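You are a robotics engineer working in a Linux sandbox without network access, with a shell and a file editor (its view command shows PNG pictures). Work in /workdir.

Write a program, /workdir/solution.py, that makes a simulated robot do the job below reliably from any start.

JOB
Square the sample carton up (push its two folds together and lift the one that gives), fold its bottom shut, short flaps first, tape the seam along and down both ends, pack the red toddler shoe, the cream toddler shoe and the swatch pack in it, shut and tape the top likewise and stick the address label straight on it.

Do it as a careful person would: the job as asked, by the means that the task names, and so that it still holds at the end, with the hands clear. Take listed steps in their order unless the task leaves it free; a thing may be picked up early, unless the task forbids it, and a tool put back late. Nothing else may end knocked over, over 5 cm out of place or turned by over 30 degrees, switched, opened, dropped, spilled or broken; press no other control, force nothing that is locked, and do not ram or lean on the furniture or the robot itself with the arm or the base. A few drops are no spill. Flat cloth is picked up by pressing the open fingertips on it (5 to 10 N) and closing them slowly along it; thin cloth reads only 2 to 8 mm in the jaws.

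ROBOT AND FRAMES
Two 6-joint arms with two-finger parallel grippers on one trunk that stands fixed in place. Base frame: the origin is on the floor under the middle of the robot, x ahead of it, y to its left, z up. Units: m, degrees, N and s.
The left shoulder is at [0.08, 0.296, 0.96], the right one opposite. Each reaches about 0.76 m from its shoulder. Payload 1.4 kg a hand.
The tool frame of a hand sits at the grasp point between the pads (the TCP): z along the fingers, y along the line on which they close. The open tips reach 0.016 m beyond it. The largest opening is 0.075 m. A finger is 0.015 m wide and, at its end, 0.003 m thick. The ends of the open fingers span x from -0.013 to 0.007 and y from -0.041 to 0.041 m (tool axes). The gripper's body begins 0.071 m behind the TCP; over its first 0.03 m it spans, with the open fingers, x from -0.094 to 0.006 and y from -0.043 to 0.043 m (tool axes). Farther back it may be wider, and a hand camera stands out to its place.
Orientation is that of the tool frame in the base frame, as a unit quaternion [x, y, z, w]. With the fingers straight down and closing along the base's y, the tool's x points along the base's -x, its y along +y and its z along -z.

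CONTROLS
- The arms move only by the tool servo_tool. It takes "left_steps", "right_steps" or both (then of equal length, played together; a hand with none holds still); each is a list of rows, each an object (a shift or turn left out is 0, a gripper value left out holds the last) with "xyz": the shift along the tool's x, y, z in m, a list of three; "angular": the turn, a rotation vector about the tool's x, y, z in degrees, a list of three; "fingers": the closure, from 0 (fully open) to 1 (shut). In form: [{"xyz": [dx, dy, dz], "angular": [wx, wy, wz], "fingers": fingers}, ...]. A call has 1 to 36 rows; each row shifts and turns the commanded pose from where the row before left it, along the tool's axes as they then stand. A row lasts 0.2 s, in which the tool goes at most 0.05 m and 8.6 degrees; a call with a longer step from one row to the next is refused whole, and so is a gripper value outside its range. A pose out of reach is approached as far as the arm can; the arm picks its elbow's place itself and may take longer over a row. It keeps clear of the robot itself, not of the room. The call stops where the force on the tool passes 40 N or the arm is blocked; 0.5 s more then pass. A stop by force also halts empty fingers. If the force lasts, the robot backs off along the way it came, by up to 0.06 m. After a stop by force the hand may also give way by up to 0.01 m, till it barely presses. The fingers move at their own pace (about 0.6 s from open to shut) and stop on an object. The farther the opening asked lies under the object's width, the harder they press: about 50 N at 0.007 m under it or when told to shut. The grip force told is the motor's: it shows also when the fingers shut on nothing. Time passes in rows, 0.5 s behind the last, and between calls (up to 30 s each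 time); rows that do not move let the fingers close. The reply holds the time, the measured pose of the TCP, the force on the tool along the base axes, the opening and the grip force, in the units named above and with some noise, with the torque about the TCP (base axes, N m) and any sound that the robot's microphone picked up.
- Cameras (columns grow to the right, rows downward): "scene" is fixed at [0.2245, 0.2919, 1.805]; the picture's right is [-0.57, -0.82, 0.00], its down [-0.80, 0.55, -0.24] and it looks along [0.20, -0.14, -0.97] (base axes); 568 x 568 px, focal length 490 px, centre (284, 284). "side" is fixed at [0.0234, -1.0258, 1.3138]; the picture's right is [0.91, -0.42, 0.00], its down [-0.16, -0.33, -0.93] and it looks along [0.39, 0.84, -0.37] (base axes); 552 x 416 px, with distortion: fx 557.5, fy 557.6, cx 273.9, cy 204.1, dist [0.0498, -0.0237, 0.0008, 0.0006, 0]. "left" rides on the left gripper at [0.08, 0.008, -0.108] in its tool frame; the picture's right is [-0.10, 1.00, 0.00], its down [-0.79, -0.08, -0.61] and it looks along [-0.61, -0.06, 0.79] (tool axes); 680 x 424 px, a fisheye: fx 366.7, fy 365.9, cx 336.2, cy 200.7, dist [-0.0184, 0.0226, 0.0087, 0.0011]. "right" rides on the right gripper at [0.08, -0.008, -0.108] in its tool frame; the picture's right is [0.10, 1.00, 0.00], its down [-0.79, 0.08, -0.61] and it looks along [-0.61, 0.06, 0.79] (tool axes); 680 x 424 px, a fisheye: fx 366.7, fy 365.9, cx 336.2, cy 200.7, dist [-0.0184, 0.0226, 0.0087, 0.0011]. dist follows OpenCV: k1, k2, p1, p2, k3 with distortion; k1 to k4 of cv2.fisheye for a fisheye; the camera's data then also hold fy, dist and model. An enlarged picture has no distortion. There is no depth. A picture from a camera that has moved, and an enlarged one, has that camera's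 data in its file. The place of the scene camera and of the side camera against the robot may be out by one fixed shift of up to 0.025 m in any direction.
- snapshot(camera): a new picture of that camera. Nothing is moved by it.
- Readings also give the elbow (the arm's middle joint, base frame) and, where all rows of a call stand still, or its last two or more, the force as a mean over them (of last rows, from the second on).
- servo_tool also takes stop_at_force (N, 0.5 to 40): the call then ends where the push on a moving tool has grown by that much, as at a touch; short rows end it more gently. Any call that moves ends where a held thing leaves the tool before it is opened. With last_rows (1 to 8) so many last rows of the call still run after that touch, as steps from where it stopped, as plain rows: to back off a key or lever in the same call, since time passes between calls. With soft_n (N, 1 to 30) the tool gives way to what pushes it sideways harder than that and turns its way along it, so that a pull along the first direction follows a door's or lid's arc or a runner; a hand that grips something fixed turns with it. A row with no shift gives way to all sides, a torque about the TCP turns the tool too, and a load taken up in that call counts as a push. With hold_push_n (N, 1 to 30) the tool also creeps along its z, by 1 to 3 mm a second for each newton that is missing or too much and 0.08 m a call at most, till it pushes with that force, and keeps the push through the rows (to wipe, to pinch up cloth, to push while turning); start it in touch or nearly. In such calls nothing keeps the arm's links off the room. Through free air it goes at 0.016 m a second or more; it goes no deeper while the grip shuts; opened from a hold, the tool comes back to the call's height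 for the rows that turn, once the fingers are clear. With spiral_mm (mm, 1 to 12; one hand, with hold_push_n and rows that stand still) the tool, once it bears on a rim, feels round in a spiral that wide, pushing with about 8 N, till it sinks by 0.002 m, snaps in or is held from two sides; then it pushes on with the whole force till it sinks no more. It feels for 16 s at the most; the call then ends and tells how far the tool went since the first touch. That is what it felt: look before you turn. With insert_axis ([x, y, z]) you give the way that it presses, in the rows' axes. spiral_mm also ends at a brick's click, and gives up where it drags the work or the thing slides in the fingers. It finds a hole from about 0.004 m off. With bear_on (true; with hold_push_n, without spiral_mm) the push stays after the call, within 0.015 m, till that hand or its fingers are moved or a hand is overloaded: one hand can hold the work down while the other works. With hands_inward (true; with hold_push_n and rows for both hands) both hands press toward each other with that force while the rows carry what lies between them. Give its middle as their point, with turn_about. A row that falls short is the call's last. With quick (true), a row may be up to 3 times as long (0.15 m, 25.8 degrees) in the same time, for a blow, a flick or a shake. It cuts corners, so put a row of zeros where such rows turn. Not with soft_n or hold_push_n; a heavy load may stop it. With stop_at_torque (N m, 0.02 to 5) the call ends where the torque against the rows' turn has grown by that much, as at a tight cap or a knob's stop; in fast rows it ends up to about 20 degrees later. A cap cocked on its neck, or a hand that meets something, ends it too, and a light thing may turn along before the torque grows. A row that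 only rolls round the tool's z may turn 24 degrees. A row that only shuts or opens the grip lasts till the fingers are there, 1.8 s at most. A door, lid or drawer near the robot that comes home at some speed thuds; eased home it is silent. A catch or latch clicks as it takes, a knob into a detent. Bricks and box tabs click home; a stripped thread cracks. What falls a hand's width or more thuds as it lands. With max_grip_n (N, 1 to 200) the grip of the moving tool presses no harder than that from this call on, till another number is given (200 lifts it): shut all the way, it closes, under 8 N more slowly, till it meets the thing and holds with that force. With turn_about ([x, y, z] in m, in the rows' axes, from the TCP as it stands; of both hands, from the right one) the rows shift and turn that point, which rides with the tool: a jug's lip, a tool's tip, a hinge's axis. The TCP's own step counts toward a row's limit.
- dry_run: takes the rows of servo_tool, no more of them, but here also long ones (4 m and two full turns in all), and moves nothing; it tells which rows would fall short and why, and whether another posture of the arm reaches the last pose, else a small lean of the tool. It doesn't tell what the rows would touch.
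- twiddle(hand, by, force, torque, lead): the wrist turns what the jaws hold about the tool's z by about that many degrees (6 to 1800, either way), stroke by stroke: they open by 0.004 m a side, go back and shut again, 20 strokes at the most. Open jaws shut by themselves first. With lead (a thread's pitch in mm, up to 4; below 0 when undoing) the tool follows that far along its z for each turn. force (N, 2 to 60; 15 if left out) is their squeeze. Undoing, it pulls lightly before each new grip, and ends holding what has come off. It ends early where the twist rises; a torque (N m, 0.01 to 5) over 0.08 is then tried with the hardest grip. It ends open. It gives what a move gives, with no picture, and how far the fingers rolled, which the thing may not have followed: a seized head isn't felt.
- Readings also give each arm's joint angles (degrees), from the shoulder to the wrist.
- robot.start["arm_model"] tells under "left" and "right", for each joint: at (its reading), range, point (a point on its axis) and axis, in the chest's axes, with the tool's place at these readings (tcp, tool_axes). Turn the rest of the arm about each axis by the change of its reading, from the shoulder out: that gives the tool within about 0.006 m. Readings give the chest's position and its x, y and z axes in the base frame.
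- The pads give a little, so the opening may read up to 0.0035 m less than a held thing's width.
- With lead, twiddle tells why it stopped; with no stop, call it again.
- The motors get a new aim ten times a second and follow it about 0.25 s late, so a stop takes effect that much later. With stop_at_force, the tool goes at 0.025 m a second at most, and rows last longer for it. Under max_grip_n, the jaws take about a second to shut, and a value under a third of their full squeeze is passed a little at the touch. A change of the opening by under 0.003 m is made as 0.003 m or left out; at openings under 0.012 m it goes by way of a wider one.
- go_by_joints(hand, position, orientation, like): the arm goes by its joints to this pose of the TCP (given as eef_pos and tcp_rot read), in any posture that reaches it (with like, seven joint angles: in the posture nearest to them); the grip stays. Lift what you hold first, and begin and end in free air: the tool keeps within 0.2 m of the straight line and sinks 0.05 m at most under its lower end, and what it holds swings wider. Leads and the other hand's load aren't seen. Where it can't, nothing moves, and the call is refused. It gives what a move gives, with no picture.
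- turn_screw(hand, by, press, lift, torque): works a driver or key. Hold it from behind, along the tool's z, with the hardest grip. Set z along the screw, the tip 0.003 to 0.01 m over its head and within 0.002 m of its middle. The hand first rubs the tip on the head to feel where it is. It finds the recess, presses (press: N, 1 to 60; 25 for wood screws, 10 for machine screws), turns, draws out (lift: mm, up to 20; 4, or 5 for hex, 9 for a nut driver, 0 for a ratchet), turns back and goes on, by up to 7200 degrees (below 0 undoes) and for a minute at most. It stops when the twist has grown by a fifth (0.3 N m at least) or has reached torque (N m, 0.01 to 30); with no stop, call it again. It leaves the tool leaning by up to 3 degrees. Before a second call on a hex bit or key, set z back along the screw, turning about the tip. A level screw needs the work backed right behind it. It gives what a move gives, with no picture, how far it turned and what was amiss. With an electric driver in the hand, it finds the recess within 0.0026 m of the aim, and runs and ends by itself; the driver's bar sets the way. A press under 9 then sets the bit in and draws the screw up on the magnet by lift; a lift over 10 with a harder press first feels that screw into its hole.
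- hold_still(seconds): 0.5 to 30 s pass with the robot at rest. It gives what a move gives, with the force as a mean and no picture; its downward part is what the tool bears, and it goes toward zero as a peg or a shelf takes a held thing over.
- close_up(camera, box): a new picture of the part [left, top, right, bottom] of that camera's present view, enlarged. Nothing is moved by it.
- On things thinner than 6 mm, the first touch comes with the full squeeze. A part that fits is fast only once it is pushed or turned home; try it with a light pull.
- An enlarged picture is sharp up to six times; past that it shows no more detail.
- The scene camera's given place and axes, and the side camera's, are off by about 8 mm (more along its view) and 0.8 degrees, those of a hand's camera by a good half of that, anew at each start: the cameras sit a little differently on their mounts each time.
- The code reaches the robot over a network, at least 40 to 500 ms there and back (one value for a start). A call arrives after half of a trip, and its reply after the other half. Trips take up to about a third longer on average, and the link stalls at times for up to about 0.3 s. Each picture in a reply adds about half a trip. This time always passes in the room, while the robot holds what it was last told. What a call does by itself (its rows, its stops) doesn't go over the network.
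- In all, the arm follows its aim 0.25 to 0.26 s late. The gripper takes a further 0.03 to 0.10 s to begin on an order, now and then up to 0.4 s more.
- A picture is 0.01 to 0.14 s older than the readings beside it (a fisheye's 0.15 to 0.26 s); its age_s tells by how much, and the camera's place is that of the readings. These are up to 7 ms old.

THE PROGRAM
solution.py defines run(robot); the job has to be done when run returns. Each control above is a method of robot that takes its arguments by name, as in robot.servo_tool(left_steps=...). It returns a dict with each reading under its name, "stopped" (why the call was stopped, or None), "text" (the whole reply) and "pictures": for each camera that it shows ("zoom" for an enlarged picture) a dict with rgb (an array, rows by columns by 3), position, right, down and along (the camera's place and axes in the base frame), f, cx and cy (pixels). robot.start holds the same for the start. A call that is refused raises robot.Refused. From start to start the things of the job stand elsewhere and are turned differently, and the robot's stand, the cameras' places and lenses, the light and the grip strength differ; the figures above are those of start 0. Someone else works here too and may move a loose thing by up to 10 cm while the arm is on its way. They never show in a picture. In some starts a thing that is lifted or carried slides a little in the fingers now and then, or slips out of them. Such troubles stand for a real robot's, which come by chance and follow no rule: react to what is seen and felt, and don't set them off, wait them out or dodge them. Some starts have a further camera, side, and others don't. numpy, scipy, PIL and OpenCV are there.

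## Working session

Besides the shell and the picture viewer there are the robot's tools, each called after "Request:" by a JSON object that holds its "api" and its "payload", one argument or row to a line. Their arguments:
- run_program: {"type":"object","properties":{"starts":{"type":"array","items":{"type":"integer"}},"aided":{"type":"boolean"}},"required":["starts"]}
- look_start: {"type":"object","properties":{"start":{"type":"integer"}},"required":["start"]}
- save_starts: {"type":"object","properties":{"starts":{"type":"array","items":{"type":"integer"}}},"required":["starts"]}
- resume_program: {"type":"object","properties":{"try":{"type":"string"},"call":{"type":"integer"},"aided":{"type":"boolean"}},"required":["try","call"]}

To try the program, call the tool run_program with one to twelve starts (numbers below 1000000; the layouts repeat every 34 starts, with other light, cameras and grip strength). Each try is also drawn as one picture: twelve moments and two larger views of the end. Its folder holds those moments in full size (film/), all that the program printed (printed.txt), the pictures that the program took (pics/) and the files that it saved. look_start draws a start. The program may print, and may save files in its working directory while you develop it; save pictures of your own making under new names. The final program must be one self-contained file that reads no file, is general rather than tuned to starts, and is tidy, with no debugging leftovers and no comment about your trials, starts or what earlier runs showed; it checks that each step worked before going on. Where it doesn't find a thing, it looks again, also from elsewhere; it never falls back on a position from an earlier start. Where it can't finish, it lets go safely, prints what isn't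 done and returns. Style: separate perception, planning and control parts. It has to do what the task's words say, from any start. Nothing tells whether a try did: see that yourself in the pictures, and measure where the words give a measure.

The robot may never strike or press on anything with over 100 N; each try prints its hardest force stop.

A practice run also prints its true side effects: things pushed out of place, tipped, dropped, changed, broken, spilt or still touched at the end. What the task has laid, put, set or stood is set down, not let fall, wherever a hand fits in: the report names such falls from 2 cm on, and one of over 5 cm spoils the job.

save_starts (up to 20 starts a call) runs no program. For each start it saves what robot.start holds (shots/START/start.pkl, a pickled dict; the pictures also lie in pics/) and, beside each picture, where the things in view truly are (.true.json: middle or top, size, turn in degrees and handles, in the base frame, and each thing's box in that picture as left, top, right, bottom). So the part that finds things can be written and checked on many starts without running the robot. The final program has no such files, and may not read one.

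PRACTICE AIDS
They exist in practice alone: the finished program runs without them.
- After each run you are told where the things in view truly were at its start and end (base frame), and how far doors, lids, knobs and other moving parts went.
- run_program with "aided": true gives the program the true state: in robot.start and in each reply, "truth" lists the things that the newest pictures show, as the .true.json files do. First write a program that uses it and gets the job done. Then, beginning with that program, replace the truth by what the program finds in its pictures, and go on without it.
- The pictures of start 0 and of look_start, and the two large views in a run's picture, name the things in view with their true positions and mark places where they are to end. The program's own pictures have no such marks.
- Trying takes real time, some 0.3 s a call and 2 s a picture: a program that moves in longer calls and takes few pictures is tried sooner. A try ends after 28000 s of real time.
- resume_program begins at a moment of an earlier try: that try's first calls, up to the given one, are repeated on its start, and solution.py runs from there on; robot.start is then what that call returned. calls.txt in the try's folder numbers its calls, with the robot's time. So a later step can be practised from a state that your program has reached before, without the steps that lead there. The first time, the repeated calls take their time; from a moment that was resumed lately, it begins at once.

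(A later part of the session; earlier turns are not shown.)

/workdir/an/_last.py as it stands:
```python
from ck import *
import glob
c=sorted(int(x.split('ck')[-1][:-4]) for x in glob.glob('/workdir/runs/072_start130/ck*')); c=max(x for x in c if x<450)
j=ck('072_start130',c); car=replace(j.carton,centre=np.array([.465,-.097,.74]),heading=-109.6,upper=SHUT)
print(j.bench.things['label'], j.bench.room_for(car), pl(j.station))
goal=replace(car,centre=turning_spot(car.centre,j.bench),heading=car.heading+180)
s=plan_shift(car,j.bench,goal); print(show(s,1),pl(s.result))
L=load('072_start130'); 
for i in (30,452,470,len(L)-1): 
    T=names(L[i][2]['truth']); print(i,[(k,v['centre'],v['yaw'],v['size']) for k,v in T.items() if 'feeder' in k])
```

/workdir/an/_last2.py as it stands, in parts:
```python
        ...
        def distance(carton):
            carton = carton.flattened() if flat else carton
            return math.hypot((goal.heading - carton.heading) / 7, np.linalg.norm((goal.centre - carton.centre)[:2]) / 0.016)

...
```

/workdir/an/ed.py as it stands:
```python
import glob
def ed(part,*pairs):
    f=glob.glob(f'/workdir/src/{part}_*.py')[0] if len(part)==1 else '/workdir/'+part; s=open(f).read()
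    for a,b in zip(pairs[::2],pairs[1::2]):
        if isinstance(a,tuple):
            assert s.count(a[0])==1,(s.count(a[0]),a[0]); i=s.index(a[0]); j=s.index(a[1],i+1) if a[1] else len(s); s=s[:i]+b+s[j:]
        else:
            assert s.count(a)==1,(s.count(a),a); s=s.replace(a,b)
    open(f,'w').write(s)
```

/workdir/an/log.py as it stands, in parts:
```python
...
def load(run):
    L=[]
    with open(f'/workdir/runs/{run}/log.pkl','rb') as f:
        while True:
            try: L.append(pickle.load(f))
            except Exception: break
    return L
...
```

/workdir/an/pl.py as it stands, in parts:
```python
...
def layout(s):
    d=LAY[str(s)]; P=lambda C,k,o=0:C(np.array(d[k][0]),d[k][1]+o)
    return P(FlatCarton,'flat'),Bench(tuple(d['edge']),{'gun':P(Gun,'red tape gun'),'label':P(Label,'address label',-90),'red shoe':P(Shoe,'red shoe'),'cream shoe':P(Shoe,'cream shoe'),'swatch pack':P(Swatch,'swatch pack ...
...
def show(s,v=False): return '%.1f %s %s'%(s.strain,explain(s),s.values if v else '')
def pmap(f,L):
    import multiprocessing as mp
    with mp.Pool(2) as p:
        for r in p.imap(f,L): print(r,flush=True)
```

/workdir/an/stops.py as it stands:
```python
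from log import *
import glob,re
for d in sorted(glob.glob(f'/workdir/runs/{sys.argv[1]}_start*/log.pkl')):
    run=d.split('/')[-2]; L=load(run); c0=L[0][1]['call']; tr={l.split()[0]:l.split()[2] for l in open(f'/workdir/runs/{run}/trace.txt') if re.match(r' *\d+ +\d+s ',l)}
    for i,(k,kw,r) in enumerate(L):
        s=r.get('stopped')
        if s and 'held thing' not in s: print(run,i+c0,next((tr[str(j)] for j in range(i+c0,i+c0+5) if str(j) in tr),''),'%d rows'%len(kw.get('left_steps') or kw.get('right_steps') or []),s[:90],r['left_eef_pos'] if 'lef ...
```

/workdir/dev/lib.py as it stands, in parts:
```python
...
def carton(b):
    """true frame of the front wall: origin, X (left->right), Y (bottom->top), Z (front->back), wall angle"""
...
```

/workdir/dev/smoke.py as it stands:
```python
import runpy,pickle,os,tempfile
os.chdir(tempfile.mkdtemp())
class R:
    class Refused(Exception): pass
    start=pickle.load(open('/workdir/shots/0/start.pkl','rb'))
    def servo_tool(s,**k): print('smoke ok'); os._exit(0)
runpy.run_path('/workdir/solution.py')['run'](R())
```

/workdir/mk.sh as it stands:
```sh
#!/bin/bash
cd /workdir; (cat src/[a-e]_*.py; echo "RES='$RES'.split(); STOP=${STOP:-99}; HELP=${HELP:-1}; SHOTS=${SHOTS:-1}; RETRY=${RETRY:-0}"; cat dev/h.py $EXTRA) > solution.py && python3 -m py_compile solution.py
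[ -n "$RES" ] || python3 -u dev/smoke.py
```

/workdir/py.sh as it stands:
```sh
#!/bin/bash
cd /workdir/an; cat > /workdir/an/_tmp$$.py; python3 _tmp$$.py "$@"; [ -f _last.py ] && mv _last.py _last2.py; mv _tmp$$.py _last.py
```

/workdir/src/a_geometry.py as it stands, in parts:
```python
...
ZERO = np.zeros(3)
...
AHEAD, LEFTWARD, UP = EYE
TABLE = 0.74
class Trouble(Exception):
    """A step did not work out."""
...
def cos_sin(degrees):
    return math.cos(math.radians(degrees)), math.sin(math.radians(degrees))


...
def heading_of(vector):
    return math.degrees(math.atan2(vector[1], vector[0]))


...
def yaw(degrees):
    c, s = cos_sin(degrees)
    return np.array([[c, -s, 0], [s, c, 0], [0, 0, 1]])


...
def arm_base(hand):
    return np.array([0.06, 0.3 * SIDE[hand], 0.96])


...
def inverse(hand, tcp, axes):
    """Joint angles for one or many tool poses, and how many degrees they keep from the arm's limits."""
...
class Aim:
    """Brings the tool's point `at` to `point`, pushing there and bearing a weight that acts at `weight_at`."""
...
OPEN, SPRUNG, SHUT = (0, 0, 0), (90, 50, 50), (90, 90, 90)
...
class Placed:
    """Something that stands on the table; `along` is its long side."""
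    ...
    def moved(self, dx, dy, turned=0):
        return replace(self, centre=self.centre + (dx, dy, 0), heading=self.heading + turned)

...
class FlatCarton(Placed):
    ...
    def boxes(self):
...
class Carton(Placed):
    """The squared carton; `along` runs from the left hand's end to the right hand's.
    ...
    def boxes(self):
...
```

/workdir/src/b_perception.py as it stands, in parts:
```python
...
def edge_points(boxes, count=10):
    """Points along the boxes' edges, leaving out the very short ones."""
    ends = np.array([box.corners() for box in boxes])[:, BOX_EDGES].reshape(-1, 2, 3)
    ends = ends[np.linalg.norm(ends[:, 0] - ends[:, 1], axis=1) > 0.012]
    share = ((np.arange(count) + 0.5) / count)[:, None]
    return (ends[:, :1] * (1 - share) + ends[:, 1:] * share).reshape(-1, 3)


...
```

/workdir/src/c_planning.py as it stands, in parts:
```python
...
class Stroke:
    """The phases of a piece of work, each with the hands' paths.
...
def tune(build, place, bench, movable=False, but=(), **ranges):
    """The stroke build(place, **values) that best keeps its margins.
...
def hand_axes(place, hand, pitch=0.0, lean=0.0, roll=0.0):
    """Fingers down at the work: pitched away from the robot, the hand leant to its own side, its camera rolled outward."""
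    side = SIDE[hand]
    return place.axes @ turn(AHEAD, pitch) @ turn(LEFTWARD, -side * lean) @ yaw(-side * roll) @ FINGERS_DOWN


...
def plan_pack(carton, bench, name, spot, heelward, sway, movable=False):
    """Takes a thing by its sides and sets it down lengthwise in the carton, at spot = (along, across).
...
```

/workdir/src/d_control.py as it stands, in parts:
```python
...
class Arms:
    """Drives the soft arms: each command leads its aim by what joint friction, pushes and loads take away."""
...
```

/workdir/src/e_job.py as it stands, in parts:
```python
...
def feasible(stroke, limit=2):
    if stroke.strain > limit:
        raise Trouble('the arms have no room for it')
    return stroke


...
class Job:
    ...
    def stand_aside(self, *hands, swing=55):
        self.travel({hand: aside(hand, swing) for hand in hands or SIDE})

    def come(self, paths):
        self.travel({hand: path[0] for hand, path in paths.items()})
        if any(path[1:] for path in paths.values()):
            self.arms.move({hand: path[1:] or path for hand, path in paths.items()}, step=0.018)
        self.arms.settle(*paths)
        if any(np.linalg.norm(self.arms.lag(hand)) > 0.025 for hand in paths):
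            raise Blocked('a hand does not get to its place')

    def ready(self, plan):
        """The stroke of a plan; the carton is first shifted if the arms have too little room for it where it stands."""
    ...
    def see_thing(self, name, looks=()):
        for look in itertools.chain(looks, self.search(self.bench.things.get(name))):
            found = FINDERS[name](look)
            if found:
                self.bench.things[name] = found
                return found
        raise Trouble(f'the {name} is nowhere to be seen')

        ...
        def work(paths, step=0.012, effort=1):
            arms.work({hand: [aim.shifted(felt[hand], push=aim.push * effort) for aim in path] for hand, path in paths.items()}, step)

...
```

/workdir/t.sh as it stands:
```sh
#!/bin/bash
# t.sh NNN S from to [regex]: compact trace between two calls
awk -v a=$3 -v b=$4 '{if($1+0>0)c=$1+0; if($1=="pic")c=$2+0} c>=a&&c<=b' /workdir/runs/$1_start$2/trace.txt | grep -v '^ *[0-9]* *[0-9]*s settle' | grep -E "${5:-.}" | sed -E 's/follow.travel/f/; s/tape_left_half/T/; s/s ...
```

```bash
cd /workdir && ./py.sh <<'E'
from ed import ed
ed('c',"""    def build(carton, quarters, most, share, **angles):""","""    def build(carton, quarters, most, share, depth, **angles):""",
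"carton.rim - 0.028\n","carton.rim - depth\n",
"""            stroke = tune(partial(build, quarters=quarters, most=most), carton, bench, share=(0, 1, 1, 3), **angles)
""","""            stroke = tune(partial(build, quarters=quarters, most=most), carton, bench,
                          share=(0, 1, 1, 3), depth=(0.014, 0.028, 0.028, 0.7), **angles)
""",
"""# --- Packing ---

""",'''# --- Packing ---

def plan_draw_near(carton, bench, name):
    """The left fingertips press on a thing that lies too far off to be gripped, and slide it toward the shoulder."""
    outward = heading_of(bench.things[name].centre - arm_base('left'))

    def build(thing, pitch, way, heading):
        pull = -yaw(outward + heading) @ AHEAD
        after, (along, height) = thing.moved(*pull[:2] * way), thing.DRAWN_AT

        def aim(place, up, push=ZERO):
            return Aim(place.spot(along, 0, TABLE + height + up), hand_axes(Placed(ZERO, outward - 90), 'left', pitch, 0, 90), push=push)

        phases = {'come': [aim(thing, 0.09), aim(thing, 0.045)],
                  'work': [aim(thing, 0), aim(thing, 0, -UP * 4), aim(after, 0, pull * 2.5 - UP * 4), aim(after, 0), aim(after, 0.09)]}
        room = min(box.distance(edge_points(after.boxes())).min() for box in bench.boxes(name) + carton.boxes())
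        return Stroke({phase: {'left': path} for phase, path in phases.items()}, carton.boxes(), 0, gaps=[room - 0.01])

    return tune(build, bench.things[name], replace(bench, depth=1), but=[name], pitch=(10, 35, 65), way=(0.03, 0.07, 0.09), heading=(-50, 0, 50))


''',
"""    def tracks(self):
""",'''    def reaches(self, *names):
        """Whether these phases keep clear of the arms' limits."""
        return all(inverse(hand, aim.tcp, aim.axes)[1] > 2 for name in names for hand, path in self.phases[name].items() for aim in path)

    def tracks(self):
''')
ed('a',"""(least, liked, most).\"\"\"
    SIZE, GRIPPED, SQUEEZE, GRIPS = (0.141, 0.05, 0.045), (0.026, 0.048), 25, (-0.024, -0.012, -0.003)
""","""(least, liked, most).\"\"\"
    SIZE, GRIPPED, SQUEEZE, GRIPS, DRAWN_AT = (0.141, 0.05, 0.045), (0.026, 0.048), 25, (-0.024, -0.012, -0.003), (-0.035, 0.016)
""",
"SIZE, GRIPPED, GRIPS = (0.075, 0.046, 0.025), (0.034, 0.056), (-0.018, 0, 0.018)","SIZE, GRIPPED, GRIPS, DRAWN_AT = (0.075, 0.046, 0.025), (0.034, 0.056), (-0.018, 0, 0.018), (0, 0.025)")
ed('e',"""        stroke = self.ready(partial(plan_pack, name=name, spot=spot, heelward=trim.farther * is_shoe, sway=trim.aside))
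""","""        plan = partial(plan_pack, name=name, spot=spot, heelward=trim.farther * is_shoe, sway=trim.aside)
        for _ in range(2):
            if not plan(self.carton, self.bench).reaches('reach', 'grasp'):
                self.draw_near(name)
        stroke = self.ready(plan)
""",
"""    def see_label(self):
""","""    def draw_near(self, name):
        phases = feasible(plan_draw_near(self.carton, self.bench, name)).phases
        self.come(phases['come'])
        self.arms.work(phases['work'], 0.008)
        self.stand_aside(swing=95)
        self.see_thing(name)

    def see_label(self):
""")
E
cat > an/far.py <<'E'
from pl import *
def one(n):
    flat,b=layout(n); rg=np.random.default_rng(n); c=Carton(np.array([.42,-.1,.74]),-90,OPEN,SHUT); out=[]
    for name,spot in (('swatch pack',(.081,0)),('red shoe',(.041,.034)),('cream shoe',(.041,-.031))):
        t0=b.things[name]
        for k in range(4):
            a=heading_of(t0.centre-arm_base('left'))+(k-2)*50; d=.09*(k>0)
            b.things[name]=t0.moved(*np.array(cos_sin(a))*d,rg.normal()*15*(k>0)); R=np.linalg.norm((b.things[name].centre-arm_base('left'))[:2])
            if R<.5: continue
            s=plan_pack(c,b,name,spot,0,0)
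            if not s.reaches('reach','grasp'): out.append('%s%d R%.2f %s'%(name[:3],k,R,(lambda s:show(s)+str(list(s.values.values())))(plan_draw_near(c,b,name))))
        b.things[name]=t0
    return '%d '%n+' | '.join(out) if out else ''
pmap(one,range(34))
E
cd an; python3 far.py | grep .; grep '=== ' ../runs/072_start132/trace.txt | tail -2
```

```text
4 swa2 R0.71 0.1  [47.0, 0.07, -2.0]
15 red2 R0.68 0.0  [35.0, 0.07, 0.0]
17 swa2 R0.66 0.0  [35.0, 0.07, 0.0] | swa3 R0.63 0.0  [35.0, 0.07, 0.0]
18 swa2 R0.67 0.0  [37.0, 0.07, 0.0]
30 swa1 R0.65 0.0  [32.0, 0.071, -6.0] | swa2 R0.68 0.0  [39.0, 0.07, 0.0] | cre2 R0.67 0.0  [45.0, 0.07, 0.0]
31 cre1 R0.69 0.0  [54.0, 0.07, 0.0] | cre2 R0.72 0.0  [65.0, 0.07, 0.0] | cre3 R0.69 0.0  [52.0, 0.07, 0.0]
=== 7 stand it on its bottom (call 240, real 711s)
=== 8 pack the swatch pack (call 249, real 732s)
```

```bash
cd /workdir && cat dev/x_uneven.py | head -20; cat > dev/x_half.py <<'E'
_w0 = Arms.work; _once = []
def _w1(self, paths, step=0.012, swing=5):
    f = _sys._getframe(2)
    if not _once and f.f_code.co_name == 'square' and f.f_locals.get('name') == 'yield':
        _once.append(1); raise Trouble('sabotage')
    return _w0(self, paths, step, swing)
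Arms.work = _w1
E
EXTRA=dev/x_half.py STOP=3 HELP=0 SHOTS=0 RETRY=1 ./mk.sh
```

```text
_plf = plan_long_flaps
def plan_long_flaps(carton, bench, movable=False):
    s = _plf(carton, bench, movable); h = 'left' if bench.things['gun'].centre[0] > _XG else 'right'
    s.phases['work'][h] = s.phases['work'][h][:5]; s.phases['ease'][h] = s.phases['work'][h][1::-1]; s.phases['go'][h] = s.phases['come'][h][::-1]
    return s
_XG=0.45
smoke ok
```

Request:
{"api": "run_program", "payload": {
  "starts": [131,123,136,138,144,149],
  "aided": true
}}

```text
start 131: the program ran to its end; ended at 647 s after 245 calls; force stops 1, the hardest at 126 N; side effects: none; picture: runs/073_start131/film.png
truly, at the start (base frame, m): sample carton middle [0.423, -0.052, 0.742], turned -77.0 degrees; toddler shoe middle [0.294, 0.316, 0.762], turned 15.0 degrees; sample carton inside top [0.379, -0.062, 0.828], turned -77.0 degrees; toddler shoe middle [0.334, 0.434, 0.763], turned 160.0 degrees; swatch pack middle [0.483, 0.403, 0.752], turned -76.0 degrees; address label middle [0.475, -0.404, 0.815], turned -73.0 degrees; sample carton front bottom flap middle [0.331, -0.072, 0.742], turned to 0.0 degrees (shut 90.0, open 0.0); sample carton left bottom flap middle [0.327, -0.037, 0.749], turned to 0.0 degrees (shut 90.0, open 0.0); red tape gun middle [0.417, 0.173, 0.769], turned 12.0 degrees; sample carton left wall middle [0.415, -0.018, 0.749], turned to 2.0 degrees (shut 90.0, open 0.0); sample carton back bottom flap middle [0.368, -0.238, 0.752], turned to 0.0 degrees (shut 90.0, open 0.0); sample carton back wall middle [0.46, -0.218, 0.752], turned to 178.0 degrees (shut 90.0, open 0.0); sample carton right bottom flap middle [0.38, -0.272, 0.745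], turned to -0.0 degrees (shut 90.0, open 0.0); sample carton left top flap middle [0.503, 0.002, 0.749], turned to 0.0 degrees (shut 90.0, open 0.0); sample carton front top flap middle [0.514, -0.031, 0.742], turned to 0.0 degrees (shut 90.0, open 0.0); sample carton back top flap middle [0.552, -0.197, 0.752], turned to 0.0 degrees (shut 90.0, open 0.0)
truly, at the end (base frame, m): sample carton middle [0.299, -0.122, 0.876], turned -79.0 degrees; toddler shoe middle [0.294, 0.316, 0.762], turned 15.0 degrees; sample carton inside top [0.384, -0.106, 0.921], turned -79.0 degrees; toddler shoe middle [0.334, 0.434, 0.763], turned 160.0 degrees; swatch pack middle [0.483, 0.403, 0.752], turned -76.0 degrees; address label middle [0.475, -0.405, 0.815], turned -74.0 degrees; sample carton right bottom flap middle [0.406, -0.225, 0.966], turned to 0.0 degrees (shut 90.0, open 0.0); sample carton right wall middle [0.407, -0.225, 0.876], turned to 90.2 degrees (shut 90.0, open 0.0); sample carton front bottom flap middle [0.299, -0.121, 0.97], turned to 0.7 degrees (shut 90.0, open 0.0); label feeder middle [0.5, -0.397, 0.777], turned -74.0 degrees; sample carton right top flap middle [0.406, -0.225, 0.787], turned to 0.4 degrees (shut 90.0, open 0.0); cream jar middle [0.331, -0.798, 0.763], turned -86.0 degrees
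truly, parts that move: sample carton front bottom flap turns from 90 (shut) to 0 (open) degrees: 0 at the start, 0 to 4.5 on the way, 0.7 at the end; sample carton left bottom flap turns from 90 (shut) to 0 (open) degrees: 0 at the start, -4.1 to 0 on the way, -0.5 at the end; sample carton left wall turns from 90 (shut) to 0 (open) degrees: 2 at the start, 2 to 135 on the way, 90.2 at the end; sample carton back bottom flap turns from 90 (shut) to 0 (open) degrees: 0 at the start, -3.7 to 0.5 on the way, 0.5 at the end; sample carton back wall turns from 90 (shut) to 0 (open) degrees: 178 at the start, 45 to 178 on the way, 89.8 at the end; sample carton right bottom flap turns from 90 (shut) to 0 (open) degrees: -0 at the start, -0.1 to 0.1 on the way, 0 at the end; sample carton left top flap turns from 90 (shut) to 0 (open) degrees: 0 at the start, -0.5 to 0 on the way, -0.5 at the end; sample carton front top flap turns from 90 (shut) to 0 (open) degrees: 0 at the start, 0 to 1.4 on the way, 1.4 at the end
Trying again: sabotage.
Trying again: stopped in row 6 (right hand): the force on the tool passed its limit at 126 N (the readings are from after the stop); the commanded pose is now the measured one.
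done 646.4

start 123: the program ran to its end; ended at 287 s after 115 calls; force stops 0; side effects: none; picture: runs/073_start123/film.png
truly, at the start (base frame, m): toddler shoe middle [0.367, 0.402, 0.762], turned 19.0 degrees; sample carton inside top [0.397, 0.058, 0.828], turned -103.0 degrees; toddler shoe middle [0.38, 0.571, 0.763], turned -112.0 degrees; swatch pack middle [0.517, 0.483, 0.752], turned 26.0 degrees; address label middle [0.536, -0.287, 0.815], turned -110.0 degrees; sample carton right wall middle [0.395, -0.152, 0.745], turned to 2.0 degrees (shut 90.0, open 0.0); label feeder middle [0.561, -0.296, 0.777], turned -110.0 degrees; sample carton right bottom flap middle [0.307, -0.132, 0.745], turned to -0.0 degrees (shut 90.0, open 0.0); sample carton back wall middle [0.403, -0.118, 0.752], turned to 178.0 degrees (shut 90.0, open 0.0); sample carton back bottom flap middle [0.311, -0.097, 0.752], turned to 0.0 degrees (shut 90.0, open 0.0); sample carton back top flap middle [0.494, -0.139, 0.752], turned to 0.0 degrees (shut 90.0, open 0.0); cream jar middle [0.381, -0.709, 0.763], turned -85.0 degrees; red tape gun middle [0.44, 0.264, 0.769], turned 19.0 degrees; buffing brush middle [0.461, -0.737, 0.761], turned -81.0 degrees
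truly, at the end (base frame, m): sample carton middle [0.319, -0.066, 0.876], turned -71.0 degrees; toddler shoe middle [0.367, 0.402, 0.762], turned 19.0 degrees; sample carton inside top [0.401, -0.037, 0.921], turned -71.0 degrees; toddler shoe middle [0.38, 0.571, 0.763], turned -112.0 degrees; swatch pack middle [0.517, 0.483, 0.752], turned 26.0 degrees; address label middle [0.536, -0.287, 0.815], turned -110.0 degrees; sample carton back bottom flap middle [0.485, -0.015, 0.97], turned to 0.6 degrees (shut 90.0, open 0.0); sample carton left bottom flap middle [0.363, 0.075, 0.966], turned to 0.2 degrees (shut 90.0, open 0.0); sample carton back wall middle [0.486, -0.015, 0.876], turned to 92.4 degrees (shut 90.0, open 0.0); sample carton front bottom flap middle [0.319, -0.066, 0.97], turned to 0.0 degrees (shut 90.0, open 0.0); sample carton right bottom flap middle [0.442, -0.156, 0.966], turned to -0.0 degrees (shut 90.0, open 0.0); sample carton left wall middle [0.363, 0.075, 0.876], turned to 87.6 degrees (shut 90.0, open 0.0); sample carton right wall middle [0.442, -0.156, 0.876], turned to 87.6 degrees (shut 90.0, open 0.0); sample carton back top flap middle [0.485, -0.015, 0.783], turned to 0.1 degrees (shut 90.0, open 0.0); sample carton left top flap middle [0.363, 0.075, 0.787], turned to 0.1 degrees (shut 90.0, open 0.0); sample carton front top flap middle [0.32, -0.065, 0.783], turned to 1.6 degrees (shut 90.0, open 0.0)
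truly, parts that move: sample carton right wall turns from 90 (shut) to 0 (open) degrees: 2 at the start, 2 to 135 on the way, 87.6 at the end; sample carton right bottom flap turns from 90 (shut) to 0 (open) degrees: -0 at the start, -0 to -0 on the way, -0 at the end; sample carton back wall turns from 90 (shut) to 0 (open) degrees: 178 at the start, 45 to 178 on the way, 92.4 at the end; sample carton back bottom flap turns from 90 (shut) to 0 (open) degrees: 0 at the start, -7.5 to 0.6 on the way, 0.6 at the end; sample carton back top flap turns from 90 (shut) to 0 (open) degrees: 0 at the start, 0 to 0.1 on the way, 0.1 at the end; sample carton left bottom flap turns from 90 (shut) to 0 (open) degrees: 0 at the start, 0 to 0.2 on the way, 0.2 at the end; sample carton front bottom flap turns from 90 (shut) to 0 (open) degrees: 0 at the start, 0 to 0.2 on the way, 0 at the end; sample carton left wall turns from 90 (shut) to 0 (open) degrees: 2 at the start, 2 to 135 on the way, 87.6 at the end
Trying again: sabotage.
done 286.9

start 136: the program ran to its end; ended at 310 s after 114 calls; force stops 0; side effects: none; picture: runs/073_start136/film.png
truly, at the start (base frame, m): toddler shoe middle [0.398, 0.37, 0.762], turned 8.0 degrees; sample carton inside top [0.455, 0.069, 0.828], turned -84.0 degrees; toddler shoe middle [0.404, 0.509, 0.763], turned 98.0 degrees; swatch pack middle [0.49, 0.474, 0.752], turned -108.0 degrees; address label middle [0.504, -0.318, 0.815], turned -84.0 degrees; label feeder middle [0.53, -0.316, 0.777], turned -84.0 degrees; sample carton right bottom flap middle [0.43, -0.14, 0.745], turned to -0.0 degrees (shut 90.0, open 0.0); sample carton back bottom flap middle [0.423, -0.105, 0.752], turned to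 0.0 degrees (shut 90.0, open 0.0); sample carton right wall middle [0.52, -0.131, 0.745], turned to 2.0 degrees (shut 90.0, open 0.0); sample carton back wall middle [0.516, -0.096, 0.752], turned to 178.0 degrees (shut 90.0, open 0.0); cream jar middle [0.448, -0.721, 0.763], turned -84.0 degrees
truly, at the end (base frame, m): sample carton middle [0.331, -0.087, 0.876], turned -77.0 degrees; toddler shoe middle [0.398, 0.37, 0.762], turned 8.0 degrees; sample carton inside top [0.416, -0.068, 0.921], turned -77.0 degrees; toddler shoe middle [0.404, 0.509, 0.763], turned 98.0 degrees; swatch pack middle [0.49, 0.474, 0.752], turned -108.0 degrees; address label middle [0.504, -0.318, 0.815], turned -84.0 degrees; sample carton back bottom flap middle [0.501, -0.05, 0.97], turned to -0.1 degrees (shut 90.0, open 0.0); sample carton left bottom flap middle [0.389, 0.05, 0.966], turned to 0.3 degrees (shut 90.0, open 0.0); sample carton back wall middle [0.501, -0.05, 0.876], turned to 90.5 degrees (shut 90.0, open 0.0); sample carton front bottom flap middle [0.331, -0.087, 0.97], turned to 0.0 degrees (shut 90.0, open 0.0); sample carton left wall middle [0.389, 0.051, 0.876], turned to 89.5 degrees (shut 90.0, open 0.0); sample carton right bottom flap middle [0.443, -0.187, 0.966], turned to 0.4 degrees (shut 90.0, open 0.0); sample carton right wall middle [0.443, -0.187, 0.876], turned to 89.5 degrees (shut 90.0, open 0.0); sample carton back top flap middle [0.501, -0.05, 0.783], turned to 0.0 degrees (shut 90.0, open 0.0); sample carton left top flap middle [0.389, 0.051, 0.787], turned to -0.9 degrees (shut 90.0, open 0.0); sample carton front top flap middle [0.332, -0.087, 0.783], turned to 1.6 degrees (shut 90.0, open 0.0)
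truly, parts that move: sample carton right bottom flap turns from 90 (shut) to 0 (open) degrees: -0 at the start, -0 to 0.4 on the way, 0.4 at the end; sample carton back bottom flap turns from 90 (shut) to 0 (open) degrees: 0 at the start, -2.3 to 0 on the way, -0.1 at the end; sample carton right wall turns from 90 (shut) to 0 (open) degrees: 2 at the start, 2 to 135 on the way, 89.5 at the end; sample carton back wall turns from 90 (shut) to 0 (open) degrees: 178 at the start, 45 to 178 on the way, 90.5 at the end; sample carton left bottom flap turns from 90 (shut) to 0 (open) degrees: 0 at the start, 0 to 2 on the way, 0.3 at the end; sample carton front bottom flap turns from 90 (shut) to 0 (open) degrees: 0 at the start, -1.8 to 0.6 on the way, 0 at the end; sample carton left wall turns from 90 (shut) to 0 (open) degrees: 2 at the start, 2 to 135 on the way, 89.5 at the end; sample carton left top flap turns from 90 (shut) to 0 (open) degrees: 0 at the start, -0.9 to 0 on the way, -0.9 at the end
Trying again: sabotage.
done 309.9

start 138: the program ran to its end; ended at 346 s after 131 calls; force stops 0; side effects: none; picture: runs/073_start138/film.png
truly, at the start (base frame, m): toddler shoe middle [0.448, 0.265, 0.762], turned -1.0 degrees; sample carton inside top [0.406, -0.073, 0.828], turned -89.0 degrees; toddler shoe middle [0.413, 0.405, 0.763], turned 123.0 degrees; swatch pack middle [0.65, 0.284, 0.752], turned -148.0 degrees; address label middle [0.405, -0.438, 0.815], turned -103.0 degrees; sample carton left bottom flap middle [0.361, -0.038, 0.749], turned to 0.0 degrees (shut 90.0, open 0.0); sample carton front bottom flap middle [0.357, -0.073, 0.742], turned to 0.0 degrees (shut 90.0, open 0.0); sample carton left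 wall middle [0.451, -0.037, 0.749], turned to 2.0 degrees (shut 90.0, open 0.0); sample carton back bottom flap middle [0.359, -0.243, 0.752], turned to 0.0 degrees (shut 90.0, open 0.0); sample carton back wall middle [0.452, -0.242, 0.752], turned to 178.0 degrees (shut 90.0, open 0.0); sample carton right bottom flap middle [0.363, -0.278, 0.745], turned to -0.0 degrees (shut 90.0, open 0.0); sample carton left top flap middle [0.54, -0.037, 0.749], turned to 0.0 degrees (shut 90.0, open 0.0); sample carton front top flap middle [0.545, -0.072, 0.742], turned to 0.0 degrees (shut 90.0, open 0.0); sample carton back top flap middle [0.546, -0.242, 0.752], turned to 0.0 degrees (shut 90.0, open 0.0); sample carton right top flap middle [0.543, -0.277, 0.745], turned to -0.0 degrees (shut 90.0, open 0.0); red tape gun middle [0.511, 0.14, 0.769], turned 8.0 degrees
truly, at the end (base frame, m): sample carton middle [0.317, -0.107, 0.876], turned -104.0 degrees; toddler shoe middle [0.448, 0.265, 0.762], turned -1.0 degrees; sample carton inside top [0.401, -0.129, 0.921], turned -104.0 degrees; toddler shoe middle [0.413, 0.405, 0.763], turned 123.0 degrees; swatch pack middle [0.65, 0.284, 0.752], turned -148.0 degrees; address label middle [0.405, -0.438, 0.815], turned -103.0 degrees; sample carton back bottom flap middle [0.484, -0.153, 0.97], turned to 0.5 degrees (shut 90.0, open 0.0); sample carton right bottom flap middle [0.371, -0.248, 0.966], turned to 0.3 degrees (shut 90.0, open 0.0); sample carton front bottom flap middle [0.317, -0.107, 0.97], turned to 0.1 degrees (shut 90.0, open 0.0); sample carton back wall middle [0.485, -0.153, 0.876], turned to 91.1 degrees (shut 90.0, open 0.0); sample carton left bottom flap middle [0.431, -0.012, 0.966], turned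 to 0.3 degrees (shut 90.0, open 0.0); sample carton right wall middle [0.371, -0.248, 0.876], turned to 88.9 degrees (shut 90.0, open 0.0); sample carton left wall middle [0.431, -0.012, 0.876], turned to 88.9 degrees (shut 90.0, open 0.0); sample carton back top flap middle [0.485, -0.153, 0.783], turned to -0.7 degrees (shut 90.0, open 0.0); sample carton right top flap middle [0.371, -0.248, 0.787], turned to 0.0 degrees (shut 90.0, open 0.0); sample carton front top flap middle [0.318, -0.108, 0.783], turned to 1.5 degrees (shut 90.0, open 0.0)
truly, parts that move: sample carton left bottom flap turns from 90 (shut) to 0 (open) degrees: 0 at the start, 0 to 5.2 on the way, 0.3 at the end; sample carton front bottom flap turns from 90 (shut) to 0 (open) degrees: 0 at the start, -5.1 to 0.2 on the way, 0.1 at the end; sample carton left wall turns from 90 (shut) to 0 (open) degrees: 2 at the start, 2 to 135 on the way, 88.9 at the end; sample carton back bottom flap turns from 90 (shut) to 0 (open) degrees: 0 at the start, -2.6 to 0.5 on the way, 0.5 at the end; sample carton back wall turns from 90 (shut) to 0 (open) degrees: 178 at the start, 45 to 178 on the way, 91.1 at the end; sample carton right bottom flap turns from 90 (shut) to 0 (open) degrees: -0 at the start, -0 to 1.3 on the way, 0.3 at the end; sample carton left top flap turns from 90 (shut) to 0 (open) degrees: 0 at the start, -0.6 to 0.1 on the way, -0.6 at the end; sample carton front top flap turns from 90 (shut) to 0 (open) degrees: 0 at the start, 0 to 1.5 on the way, 1.5 at the end
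Trying again: sabotage.
done 345.4

start 144: the program ran to its end; ended at 293 s after 100 calls; force stops 1, the hardest at 44 N; side effects: none; picture: runs/073_start144/film.png
truly, at the start (base frame, m): toddler shoe middle [0.318, 0.349, 0.762], turned 1.0 degrees; sample carton inside top [0.34, 0.043, 0.828], turned -91.0 degrees; toddler shoe middle [0.535, 0.468, 0.763], turned -95.0 degrees; swatch pack middle [0.447, 0.458, 0.752], turned -164.0 degrees; address label middle [0.345, -0.347, 0.815], turned -91.0 degrees; label feeder middle [0.371, -0.347, 0.777], turned -91.0 degrees; sample carton right bottom flap middle [0.292, -0.161, 0.745], turned to -0.0 degrees (shut 90.0, open 0.0); sample carton right wall middle [0.382, -0.162, 0.745], turned to 2.0 degrees (shut 90.0, open 0.0); sample carton back bottom flap middle [0.289, -0.126, 0.752], turned to 0.0 degrees (shut 90.0, open 0.0); sample carton back wall middle [0.383, -0.127, 0.752], turned to 178.0 degrees (shut 90.0, open 0.0); sample carton right top flap middle [0.472, -0.163, 0.745], turned to -0.0 degrees (shut 90.0, open 0.0); sample carton back top flap middle [0.476, -0.128, 0.752], turned to 0.0 degrees (shut 90.0, open 0.0); cream jar middle [0.244, -0.741, 0.763], turned -91.0 degrees; red tape gun middle [0.4, 0.232, 0.769], turned 9.0 degrees; buffing brush middle [0.321, -0.777, 0.761], turned -87.0 degrees
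truly, at the end (base frame, m): sample carton middle [0.304, -0.106, 0.876], turned -78.0 degrees; toddler shoe middle [0.318, 0.349, 0.762], turned 1.0 degrees; sample carton inside top [0.389, -0.088, 0.921], turned -78.0 degrees; toddler shoe middle [0.535, 0.468, 0.763], turned -95.0 degrees; swatch pack middle [0.447, 0.458, 0.752], turned -164.0 degrees; address label middle [0.345, -0.347, 0.815], turned -91.0 degrees; sample carton back bottom flap middle [0.474, -0.071, 0.97], turned to 1.0 degrees (shut 90.0, open 0.0); sample carton left bottom flap middle [0.365, 0.031, 0.966], turned to -0.0 degrees (shut 90.0, open 0.0); sample carton back wall middle [0.475, -0.071, 0.876], turned to 90.1 degrees (shut 90.0, open 0.0); sample carton front bottom flap middle [0.305, -0.106, 0.97], turned to 0.2 degrees (shut 90.0, open 0.0); sample carton left wall middle [0.365, 0.031, 0.876], turned to 89.9 degrees (shut 90.0, open 0.0); sample carton right bottom flap middle [0.414, -0.207, 0.966], turned to 0.1 degrees (shut 90.0, open 0.0); sample carton right wall middle [0.414, -0.207, 0.876], turned to 89.9 degrees (shut 90.0, open 0.0); sample carton back top flap middle [0.475, -0.071, 0.783], turned to 0.1 degrees (shut 90.0, open 0.0); sample carton left top flap middle [0.365, 0.031, 0.787], turned to 0.0 degrees (shut 90.0, open 0.0); sample carton front top flap middle [0.306, -0.105, 0.783], turned to 1.6 degrees (shut 90.0, open 0.0)
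truly, parts that move: sample carton right bottom flap turns from 90 (shut) to 0 (open) degrees: -0 at the start, -0 to 0.1 on the way, 0.1 at the end; sample carton right wall turns from 90 (shut) to 0 (open) degrees: 2 at the start, 2 to 135 on the way, 89.9 at the end; sample carton back bottom flap turns from 90 (shut) to 0 (open) degrees: 0 at the start, -4.4 to 1 on the way, 1 at the end; sample carton back wall turns from 90 (shut) to 0 (open) degrees: 178 at the start, 45 to 178 on the way, 90.1 at the end; sample carton right top flap turns from 90 (shut) to 0 (open) degrees: -0 at the start, -0 to 0.1 on the way, 0.1 at the end; sample carton back top flap turns from 90 (shut) to 0 (open) degrees: 0 at the start, 0 to 0.1 on the way, 0.1 at the end; sample carton left bottom flap turns from 90 (shut) to 0 (open) degrees: 0 at the start, 0 to 0 on the way, -0 at the end; sample carton front bottom flap turns from 90 (shut) to 0 (open) degrees: 0 at the start, 0 to 0.3 on the way, 0.2 at the end
Trying again: sabotage.
Trying again: stopped in row 18 (right hand): the force on the tool passed its limit at 44 N (the readings are from after the stop); the commanded pose is now the measured one.
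done 292.4

start 149: the program ran to its end; ended at 308 s after 128 calls; force stops 0; side effects: none; picture: runs/073_start149/film.png
truly, at the start (base frame, m): toddler shoe middle [0.313, 0.384, 0.762], turned 2.0 degrees; sample carton inside top [0.308, 0.058, 0.828], turned -89.0 degrees; toddler shoe middle [0.294, 0.517, 0.763], turned -63.0 degrees; swatch pack middle [0.494, 0.479, 0.752], turned 136.0 degrees; address label middle [0.526, -0.34, 0.815], turned -114.0 degrees; red tape gun middle [0.422, 0.231, 0.769], turned 12.0 degrees; sample carton left bottom flap middle [0.263, 0.093, 0.749], turned to 0.0 degrees (shut 90.0, open 0.0); sample carton left wall middle [0.353, 0.094, 0.749], turned to 2.0 degrees (shut 90.0, open 0.0); label feeder middle [0.55, -0.35, 0.777], turned -114.0 degrees; sample carton right bottom flap middle [0.266, -0.147, 0.745], turned to -0.0 degrees (shut 90.0, open 0.0); sample carton right wall middle [0.356, -0.146, 0.745], turned to 2.0 degrees (shut 90.0, open 0.0); sample carton front bottom flap middle [0.259, 0.058, 0.742], turned to 0.0 degrees (shut 90.0, open 0.0); sample carton left top flap middle [0.442, 0.096, 0.749], turned to 0.0 degrees (shut 90.0, open 0.0); sample carton back bottom flap middle [0.262, -0.112, 0.752], turned to 0.0 degrees (shut 90.0, open 0.0); sample carton back wall middle [0.356, -0.111, 0.752], turned to 178.0 degrees (shut 90.0, open 0.0); sample carton right top flap middle [0.446, -0.144, 0.745], turned to -0.0 degrees (shut 90.0, open 0.0)
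truly, at the end (base frame, m): sample carton middle [0.355, -0.081, 0.876], turned -103.0 degrees; toddler shoe middle [0.313, 0.384, 0.762], turned 2.0 degrees; sample carton inside top [0.439, -0.101, 0.921], turned -103.0 degrees; toddler shoe middle [0.294, 0.517, 0.763], turned -63.0 degrees; swatch pack middle [0.494, 0.479, 0.752], turned 136.0 degrees; address label middle [0.526, -0.34, 0.815], turned -114.0 degrees; sample carton back bottom flap middle [0.517, -0.148, 0.97], turned to -3.1 degrees (shut 90.0, open 0.0); sample carton right bottom flap middle [0.407, -0.232, 0.966], turned to 0.8 degrees (shut 90.0, open 0.0); sample carton front bottom flap middle [0.356, -0.081, 0.97], turned to 0.9 degrees (shut 90.0, open 0.0); sample carton left bottom flap middle [0.463, 0.005, 0.966], turned to -0.7 degrees (shut 90.0, open 0.0); sample carton back wall middle [0.515, -0.148, 0.876], turned to 99.7 degrees (shut 90.0, open 0.0); sample carton right wall middle [0.407, -0.233, 0.876], turned to 80.3 degrees (shut 90.0, open 0.0); sample carton left wall middle [0.463, 0.004, 0.876], turned to 80.3 degrees (shut 90.0, open 0.0); sample carton right top flap middle [0.407, -0.232, 0.787], turned to 0.6 degrees (shut 90.0, open 0.0); sample carton back top flap middle [0.518, -0.148, 0.783], turned to -3.7 degrees (shut 90.0, open 0.0); sample carton front top flap middle [0.355, -0.081, 0.783], turned to 0.9 degrees (shut 90.0, open 0.0)
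truly, parts that move: sample carton left bottom flap turns from 90 (shut) to 0 (open) degrees: 0 at the start, -0.8 to 0 on the way, -0.7 at the end; sample carton left wall turns from 90 (shut) to 0 (open) degrees: 2 at the start, 2 to 135 on the way, 80.3 at the end; sample carton right bottom flap turns from 90 (shut) to 0 (open) degrees: -0 at the start, -0 to 0.8 on the way, 0.8 at the end; sample carton right wall turns from 90 (shut) to 0 (open) degrees: 2 at the start, 2 to 135 on the way, 80.3 at the end; sample carton front bottom flap turns from 90 (shut) to 0 (open) degrees: 0 at the start, 0 to 1 on the way, 0.9 at the end; sample carton left top flap turns from 90 (shut) to 0 (open) degrees: 0 at the start, -0.8 to 0 on the way, -0.7 at the end; sample carton back bottom flap turns from 90 (shut) to 0 (open) degrees: 0 at the start, -18.9 to 0 on the way, -3.1 at the end; sample carton back wall turns from 90 (shut) to 0 (open) degrees: 178 at the start, 45 to 178 on the way, 99.7 at the end
Trying again: sabotage.
done 308.4
```

```bash
cd /workdir && (cd an; python3 stops.py 073); ./t.sh 073 131 60 245 | grep -v "drag l\|pic \|f\.\|come\.drag\|PRESS" | sed -E 's/ [bt]:[-0-9,]*//g' | cut -c1-105 | head -90
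```

```text
073_start131 189 drag 6 rows stopped in row 6 (right hand): the force on the tool passed its limit at 126 N (the readin [0.3934, -0.2169, 0.7688]
073_start144 50 drag.PRESS 19 rows stopped in row 18 (right hand): the force on the tool passed its limit at 44 N (the readin [0.3704, -0.2178, 0.8278]
60 square.BEAR r[-3 3 -8]f3 c[426 -140 836] h-74 t0 w95 
!! Trying again: sabotage.
61 draw_back.let_go l[0 -1 2] r[-2 3 3] c[437 -190 794] h-73 t0 w36 
 SEE carton 0.4s [442 -185] -74.3 err [6 5] -0.6 shear -50 
 SEE carton 0.4s [449 -172] -76.6 err [7 1] -0.9 shear -61 
 SEE carton 0.4s [452 -166] -78.5 err [8 0] -1.3 shear -62 
 SEE carton 0.5s [452 -162] -79.3 err [8 0] -1.0 shear -62 
 SEE carton 0.4s [451 -158] -80.4 err [6 0] -0.5 shear -63 
 SEE carton 0.4s [450 -152] -81.5 shear -63 
 SEE carton 0.4s [448 -146] -81.7 shear -65 
 SEE carton 0.4s [449 -146] -83.6 shear -65 
!! Trying again: stopped in row 6 (right hand): the force on the tool passed its limit at 126 N (the read
190 draw_back.let_go.ready l[0 1 3] r[1 -1 4] c[440 -127 747] h-83 t0 w2 
 SEE carton 0.5s [447 -125] -83.5 
 SEE carton 0.1s [415 -102] -89.6 
 PLAN strain 0.26
211 come.square l[0 -3 0] r[1 2 1] c[408 -105 747] h-89 t0 w2 
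213 square l[3 -1 0]f2 r[4 1 -1]f2 c[408 -105 747] h-89 t0 w2 
214 square l[3 2 -1]f6 r[2 2 -2]f6 c[409 -112 747] h-88 t0 w2 
215 square l[4 2 0]f10 r[-7 -4 -6]f10 c[413 -110 760] h-87 t0 w10 
216 square l[5 6 -1]f25 r[-13 -11 -13]f25 c[416 -108 765] h-86 t0 w14 
217 square l[3 3 0]f12 r[-13 -7 -10]f12 c[416 -97 792] h-86 t0 w34 
218 square l[3 3 0]f12 r[-12 -7 -10]f12 c[416 -97 792] h-86 t0 w34 
219 square l[3 -1 1] r[2 5 -1] c[412 -108 770] h-87 t0 w18 
220 square l[2 3 0] r[-3 0 -3] c[412 -109 766] h-87 t0 w15 
221 square.ERECT l[2 -8 5]f1 r[-3 4 -12]f1 c[414 -139 834] h-86 t0 w91 
222 square.BEAR r[-3 5 -12]f3 c[414 -140 834] h-86 t0 w91 
223 square.YIELD l[-1 1 3] c[413 -139 828] h-85 t0 w88 
224 square.OVERBEND r[1 16 -13]f1 c[410 -34 804] h-86 t0 w135 
226 square.OVERBEND r[0 -4 1]f1 c[410 -72 828] h-87 t0 w96 
227 square.OVERBEND.GO r[0 -1 -1] c[410 -76 828] h-87 t0 w93 
 SEE carton 0.5s [417 -75] -88.4 err [7 1] -0.6 shear 4 
=== 2 stand it bottom up (call 228, real 529s)
231 come.stand_up l[0 -2 2] c[410 -76 828] h-87 t0 w93 
234 stand_up.GRASP l[-1 3 -4] c[410 -76 828] h-87 t0 w93 
237 stand_up.HOOK l[2 0 2] c[422 -75 842] h-88 t-6 w92 
238 grip left 0.000 -> 0.0031 ('red tape gun', False, 'in tool', '[255 -159 -70]', 'at', '[417 173 769]',
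239 stand_up.SWING l[1 -3 0] c[381 -106 879] h-79 t-88 w90 
240 grip left 0.030 -> 0.0300 ('red tape gun', False, 'in tool', '[342 -12 -22]', 'at', '[417 173 769]', 
241 stand_up.SET l[2 -1 -4] c[384 -105 876] h-79 t-89 w90 
242 stand_up.GO l[-1 0 11] c[384 -105 876] h-79 t-89 w90 
 SEE carton 2.1s NONE 
 SEE carton 0.4s [391 -104] -79.7 err [7 1] -0.3 shear 1 
!! done 646.4
```

```bash
cd /workdir && ./t.sh 073 131 64 76 | sed -E 's/ [bt]:[-0-9,]*//g' | cut -c1-105; ./t.sh 073 131 178 189 | sed -E 's/ [bt]:[-0-9,]*//g' | cut -c1-105; ./t.sh 073 144 44 53 | sed -E 's/ [bt]:[-0-9,]*//g' | cut -c1-105; cd an; python3 -c "
from log import *
L=load('073_start131')
for i in (66,70,74,179,180,183,186,188,189): r=L[i][2]; print(i,r['left_contact_force'],r['right_contact_force'])"; cd ..; for s in 123 136 138 149; do sed -n '/sabotage/,/=== 2/p' runs/073_start$s/trace.txt | grep -E "SEE|PRESS|PLAN" | sed -E 's/ +/ /g; s/ [bt]:[-0-9,]*//g' | cut -c1-90; echo; done
```

```text
64 f.come l[2 0 0] r[0 -1 -1] c[437 -191 794] h-73 t0 w36 
65 come.drag l[1 -1 4] r[2 1 1] c[437 -191 794] h-73 t0 w36 
68 drag.PRESS l[-2 3 -27]f3 r[-2 -1 -59]f3 c[437 -178 785] h-73 t0 w2 
69 drag l[1 10 -27]f3 r[-17 -2 -61]f3 c[438 -178 785] h-73 t0 w2 
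70 drag l[5 23 -27]f3 r[-44 -2 -63]f3 c[438 -178 785] h-73 t0 w2 
71 drag l[8 36 -27]f3 r[-80 -1 -66]f3 c[438 -177 785] h-73 t0 w2 
72 drag l[0 32 -24]f3 r[-98 -4 -64]f3 c[443 -174 785] h-75 t0 w2 
73 drag l[-1 31 -23]f3 r[-96 -8 -62]f3 c[443 -174 785] h-75 t0 w2 
74 drag l[-1 30 -22]f3 r[-87 -18 -59]f3 c[443 -174 785] h-75 t0 w2 
75 drag l[-5 21 -20]f3 r[-89 -24 -59]f3 c[443 -174 785] h-75 t0 w2 
76 drag l[-6 16 -20]f3 r[-88 -31 -60]f3 c[443 -174 785] h-75 t0 w2 
178 drag l[71 -62 -22]f3 r[-98 -30 -59]f3 c[444 -148 782] h-82 t1 w2 
179 drag l[-6 3 23] r[-2 -5 0] c[442 -145 783] h-82 t1 w23 
180 f.aside l[1 -2 -5] r[-2 -1 2] 
 pic 181 
 SEE carton 0.4s [449 -146] -83.6 shear -65 
182 f.come l[4 6 -3] r[-3 1 -2] c[442 -145 783] h-82 t1 w23 
183 come.drag l[-2 -4 -1] r[0 1 1] c[442 -145 783] h-82 t1 w23 
185 drag.PRESS l[1 0 -19]f3 r[-1 1 -52]f3 c[443 -141 782] h-83 t2 w2 
186 drag l[-4 7 -19]f3 r[-13 10 -57]f3 c[443 -141 782] h-83 t2 w2 
187 drag l[-11 21 -20]f3 r[-30 24 -54]f3 c[444 -140 782] h-83 t2 w2 
188 drag l[-16 27 -17]f3 r[-51 42 -52]f3 c[443 -140 782] h-83 t4 w2 
189 drag l[0 0 0] r[0 0 0] c[440 -126 747] h-83 t0 w2 
!! Trying again: stopped in row 6 (right hand): the force on the tool passed its limit at 126 N (the read
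44 draw_back.let_go l[0 0 3] r[2 8 -4] c[379 -73 829] h-89 t0 w88 
45 f.aside l[3 2 0] r[0 0 0] c[376 -96 786] h-90 t0 w29 
 pic 46 
 SEE carton 0.4s [385 -99] -90.3 err [9 -4] 0.0 shear -59 
47 f.come l[-1 1 -3] r[-1 1 1] c[376 -96 786] h-90 t0 w29 
48 come.drag l[-2 -2 -1] r[-1 1 0] c[376 -96 786] h-90 t0 w29 
50 drag.PRESS l[0 0 0] r[0 0 0] c[379 -88 781] h-90 t0 w2 
!! Trying again: stopped in row 18 (right hand): the force on the tool passed its limit at 44 N (the read
51 draw_back.let_go.ready l[0 0 8] r[2 -3 5] c[379 -87 776] h-90 t0 w22 
52 f.aside l[0 1 3] r[-1 -1 -2] c[379 -87 776] h-90 t0 w22 
 pic 53 
 SEE carton 0.4s [388 -91] -90.8 err [9 -4] -0.2 shear -66 
66 [2.1, -2.8, -0.4] [-0.3, 0.0, 1.2]
70 [-0.9, -2.7, 9.2] [-7.5, -2.3, 28.5]
74 [-3.2, 0.1, 5.1] [-0.3, 2.8, 18.5]
179 [2.9, -1.8, -1.1] [0.3, -0.6, -1.7]
180 [1.6, 1.7, 2.4] [0.1, 0.8, -1.3]
183 [-0.3, -0.2, 1.2] [0.0, -0.5, 1.3]
186 [1.8, -0.5, 8.5] [-3.9, -6.8, 29.2]
188 [2.8, -4.9, 5.3] [-5.0, -10.2, 30.3]
189 [0.3, 1.9, 1.3] [-1.2, 0.8, 6.3]
 SEE carton 0.4s [355 -108] -98.5 err [-5 -1] 0.4 shear -62 
 70 158s drag.PRESS l[1 -2 -2]f3 r[1 -1 0]f3 c[359 -113 747] h-98 t0 w2 
 SEE carton 0.3s [341 -53] -94.4 shear -90 
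 PLAN strain 0.19
 SEE carton 0.4s [342 -23] -94.5 err [-5 1] 0.1 shear 2 

 SEE carton 0.4s [524 -117] -82.8 shear -46 
 53 134s drag.PRESS l[-2 1 -31]f3 r[-3 2 -70]f3 c[530 -93 786] h-83 t0 w2 
 SEE carton 0.4s [486 -12] -65.1 
 70 176s drag.PRESS l[1 -1 -1]f3 r[0 0 -4]f3 c[485 -7 747] h-64 t0 w2 
 SEE carton 0.1s [447 -29] -64.6 
 PLAN strain 0.24
 SEE carton 0.5s [444 -7] -64.3 err [4 -5] -0.4 shear 4 

 SEE carton 0.4s [470 -218] -80.6 err [-4 0] -0.1 shear -47 
 70 173s drag.PRESS l[0 10 -34]f3 r[-6 3 -57]f3 c[482 -201 783] h-84 t-3 w2 
 SEE carton 0.4s [474 -127] -109.1 
 87 215s drag.PRESS l[3 -1 0]f3 r[-2 0 -3]f3 c[478 -127 747] h-109 t0 w2 
 SEE carton 0.1s [438 -142] -115.9 
 PLAN strain 0.41
 SEE carton 0.5s [442 -139] -114.8 err [-4 -1] 0.2 shear 4 

 SEE carton 0.4s [354 -113] -92.1 err [-1 -2] -1.0 shear -56 
 70 151s drag.PRESS l[-1 1 -3]f3 r[4 3 -1]f3 c[355 -102 747] h-90 t0 w2 
 SEE carton 0.4s [366 -53] -71.3 shear -91 
 85 186s drag.PRESS l[0 -2 -1]f3 r[0 1 -2]f3 c[364 -45 747] h-70 t0 w2 
 SEE carton 0.1s [369 -65] -73.4 
 PLAN strain 0.14
 SEE carton 0.5s [364 -66] -71.9 err [1 -5] -0.9 shear 5 
```

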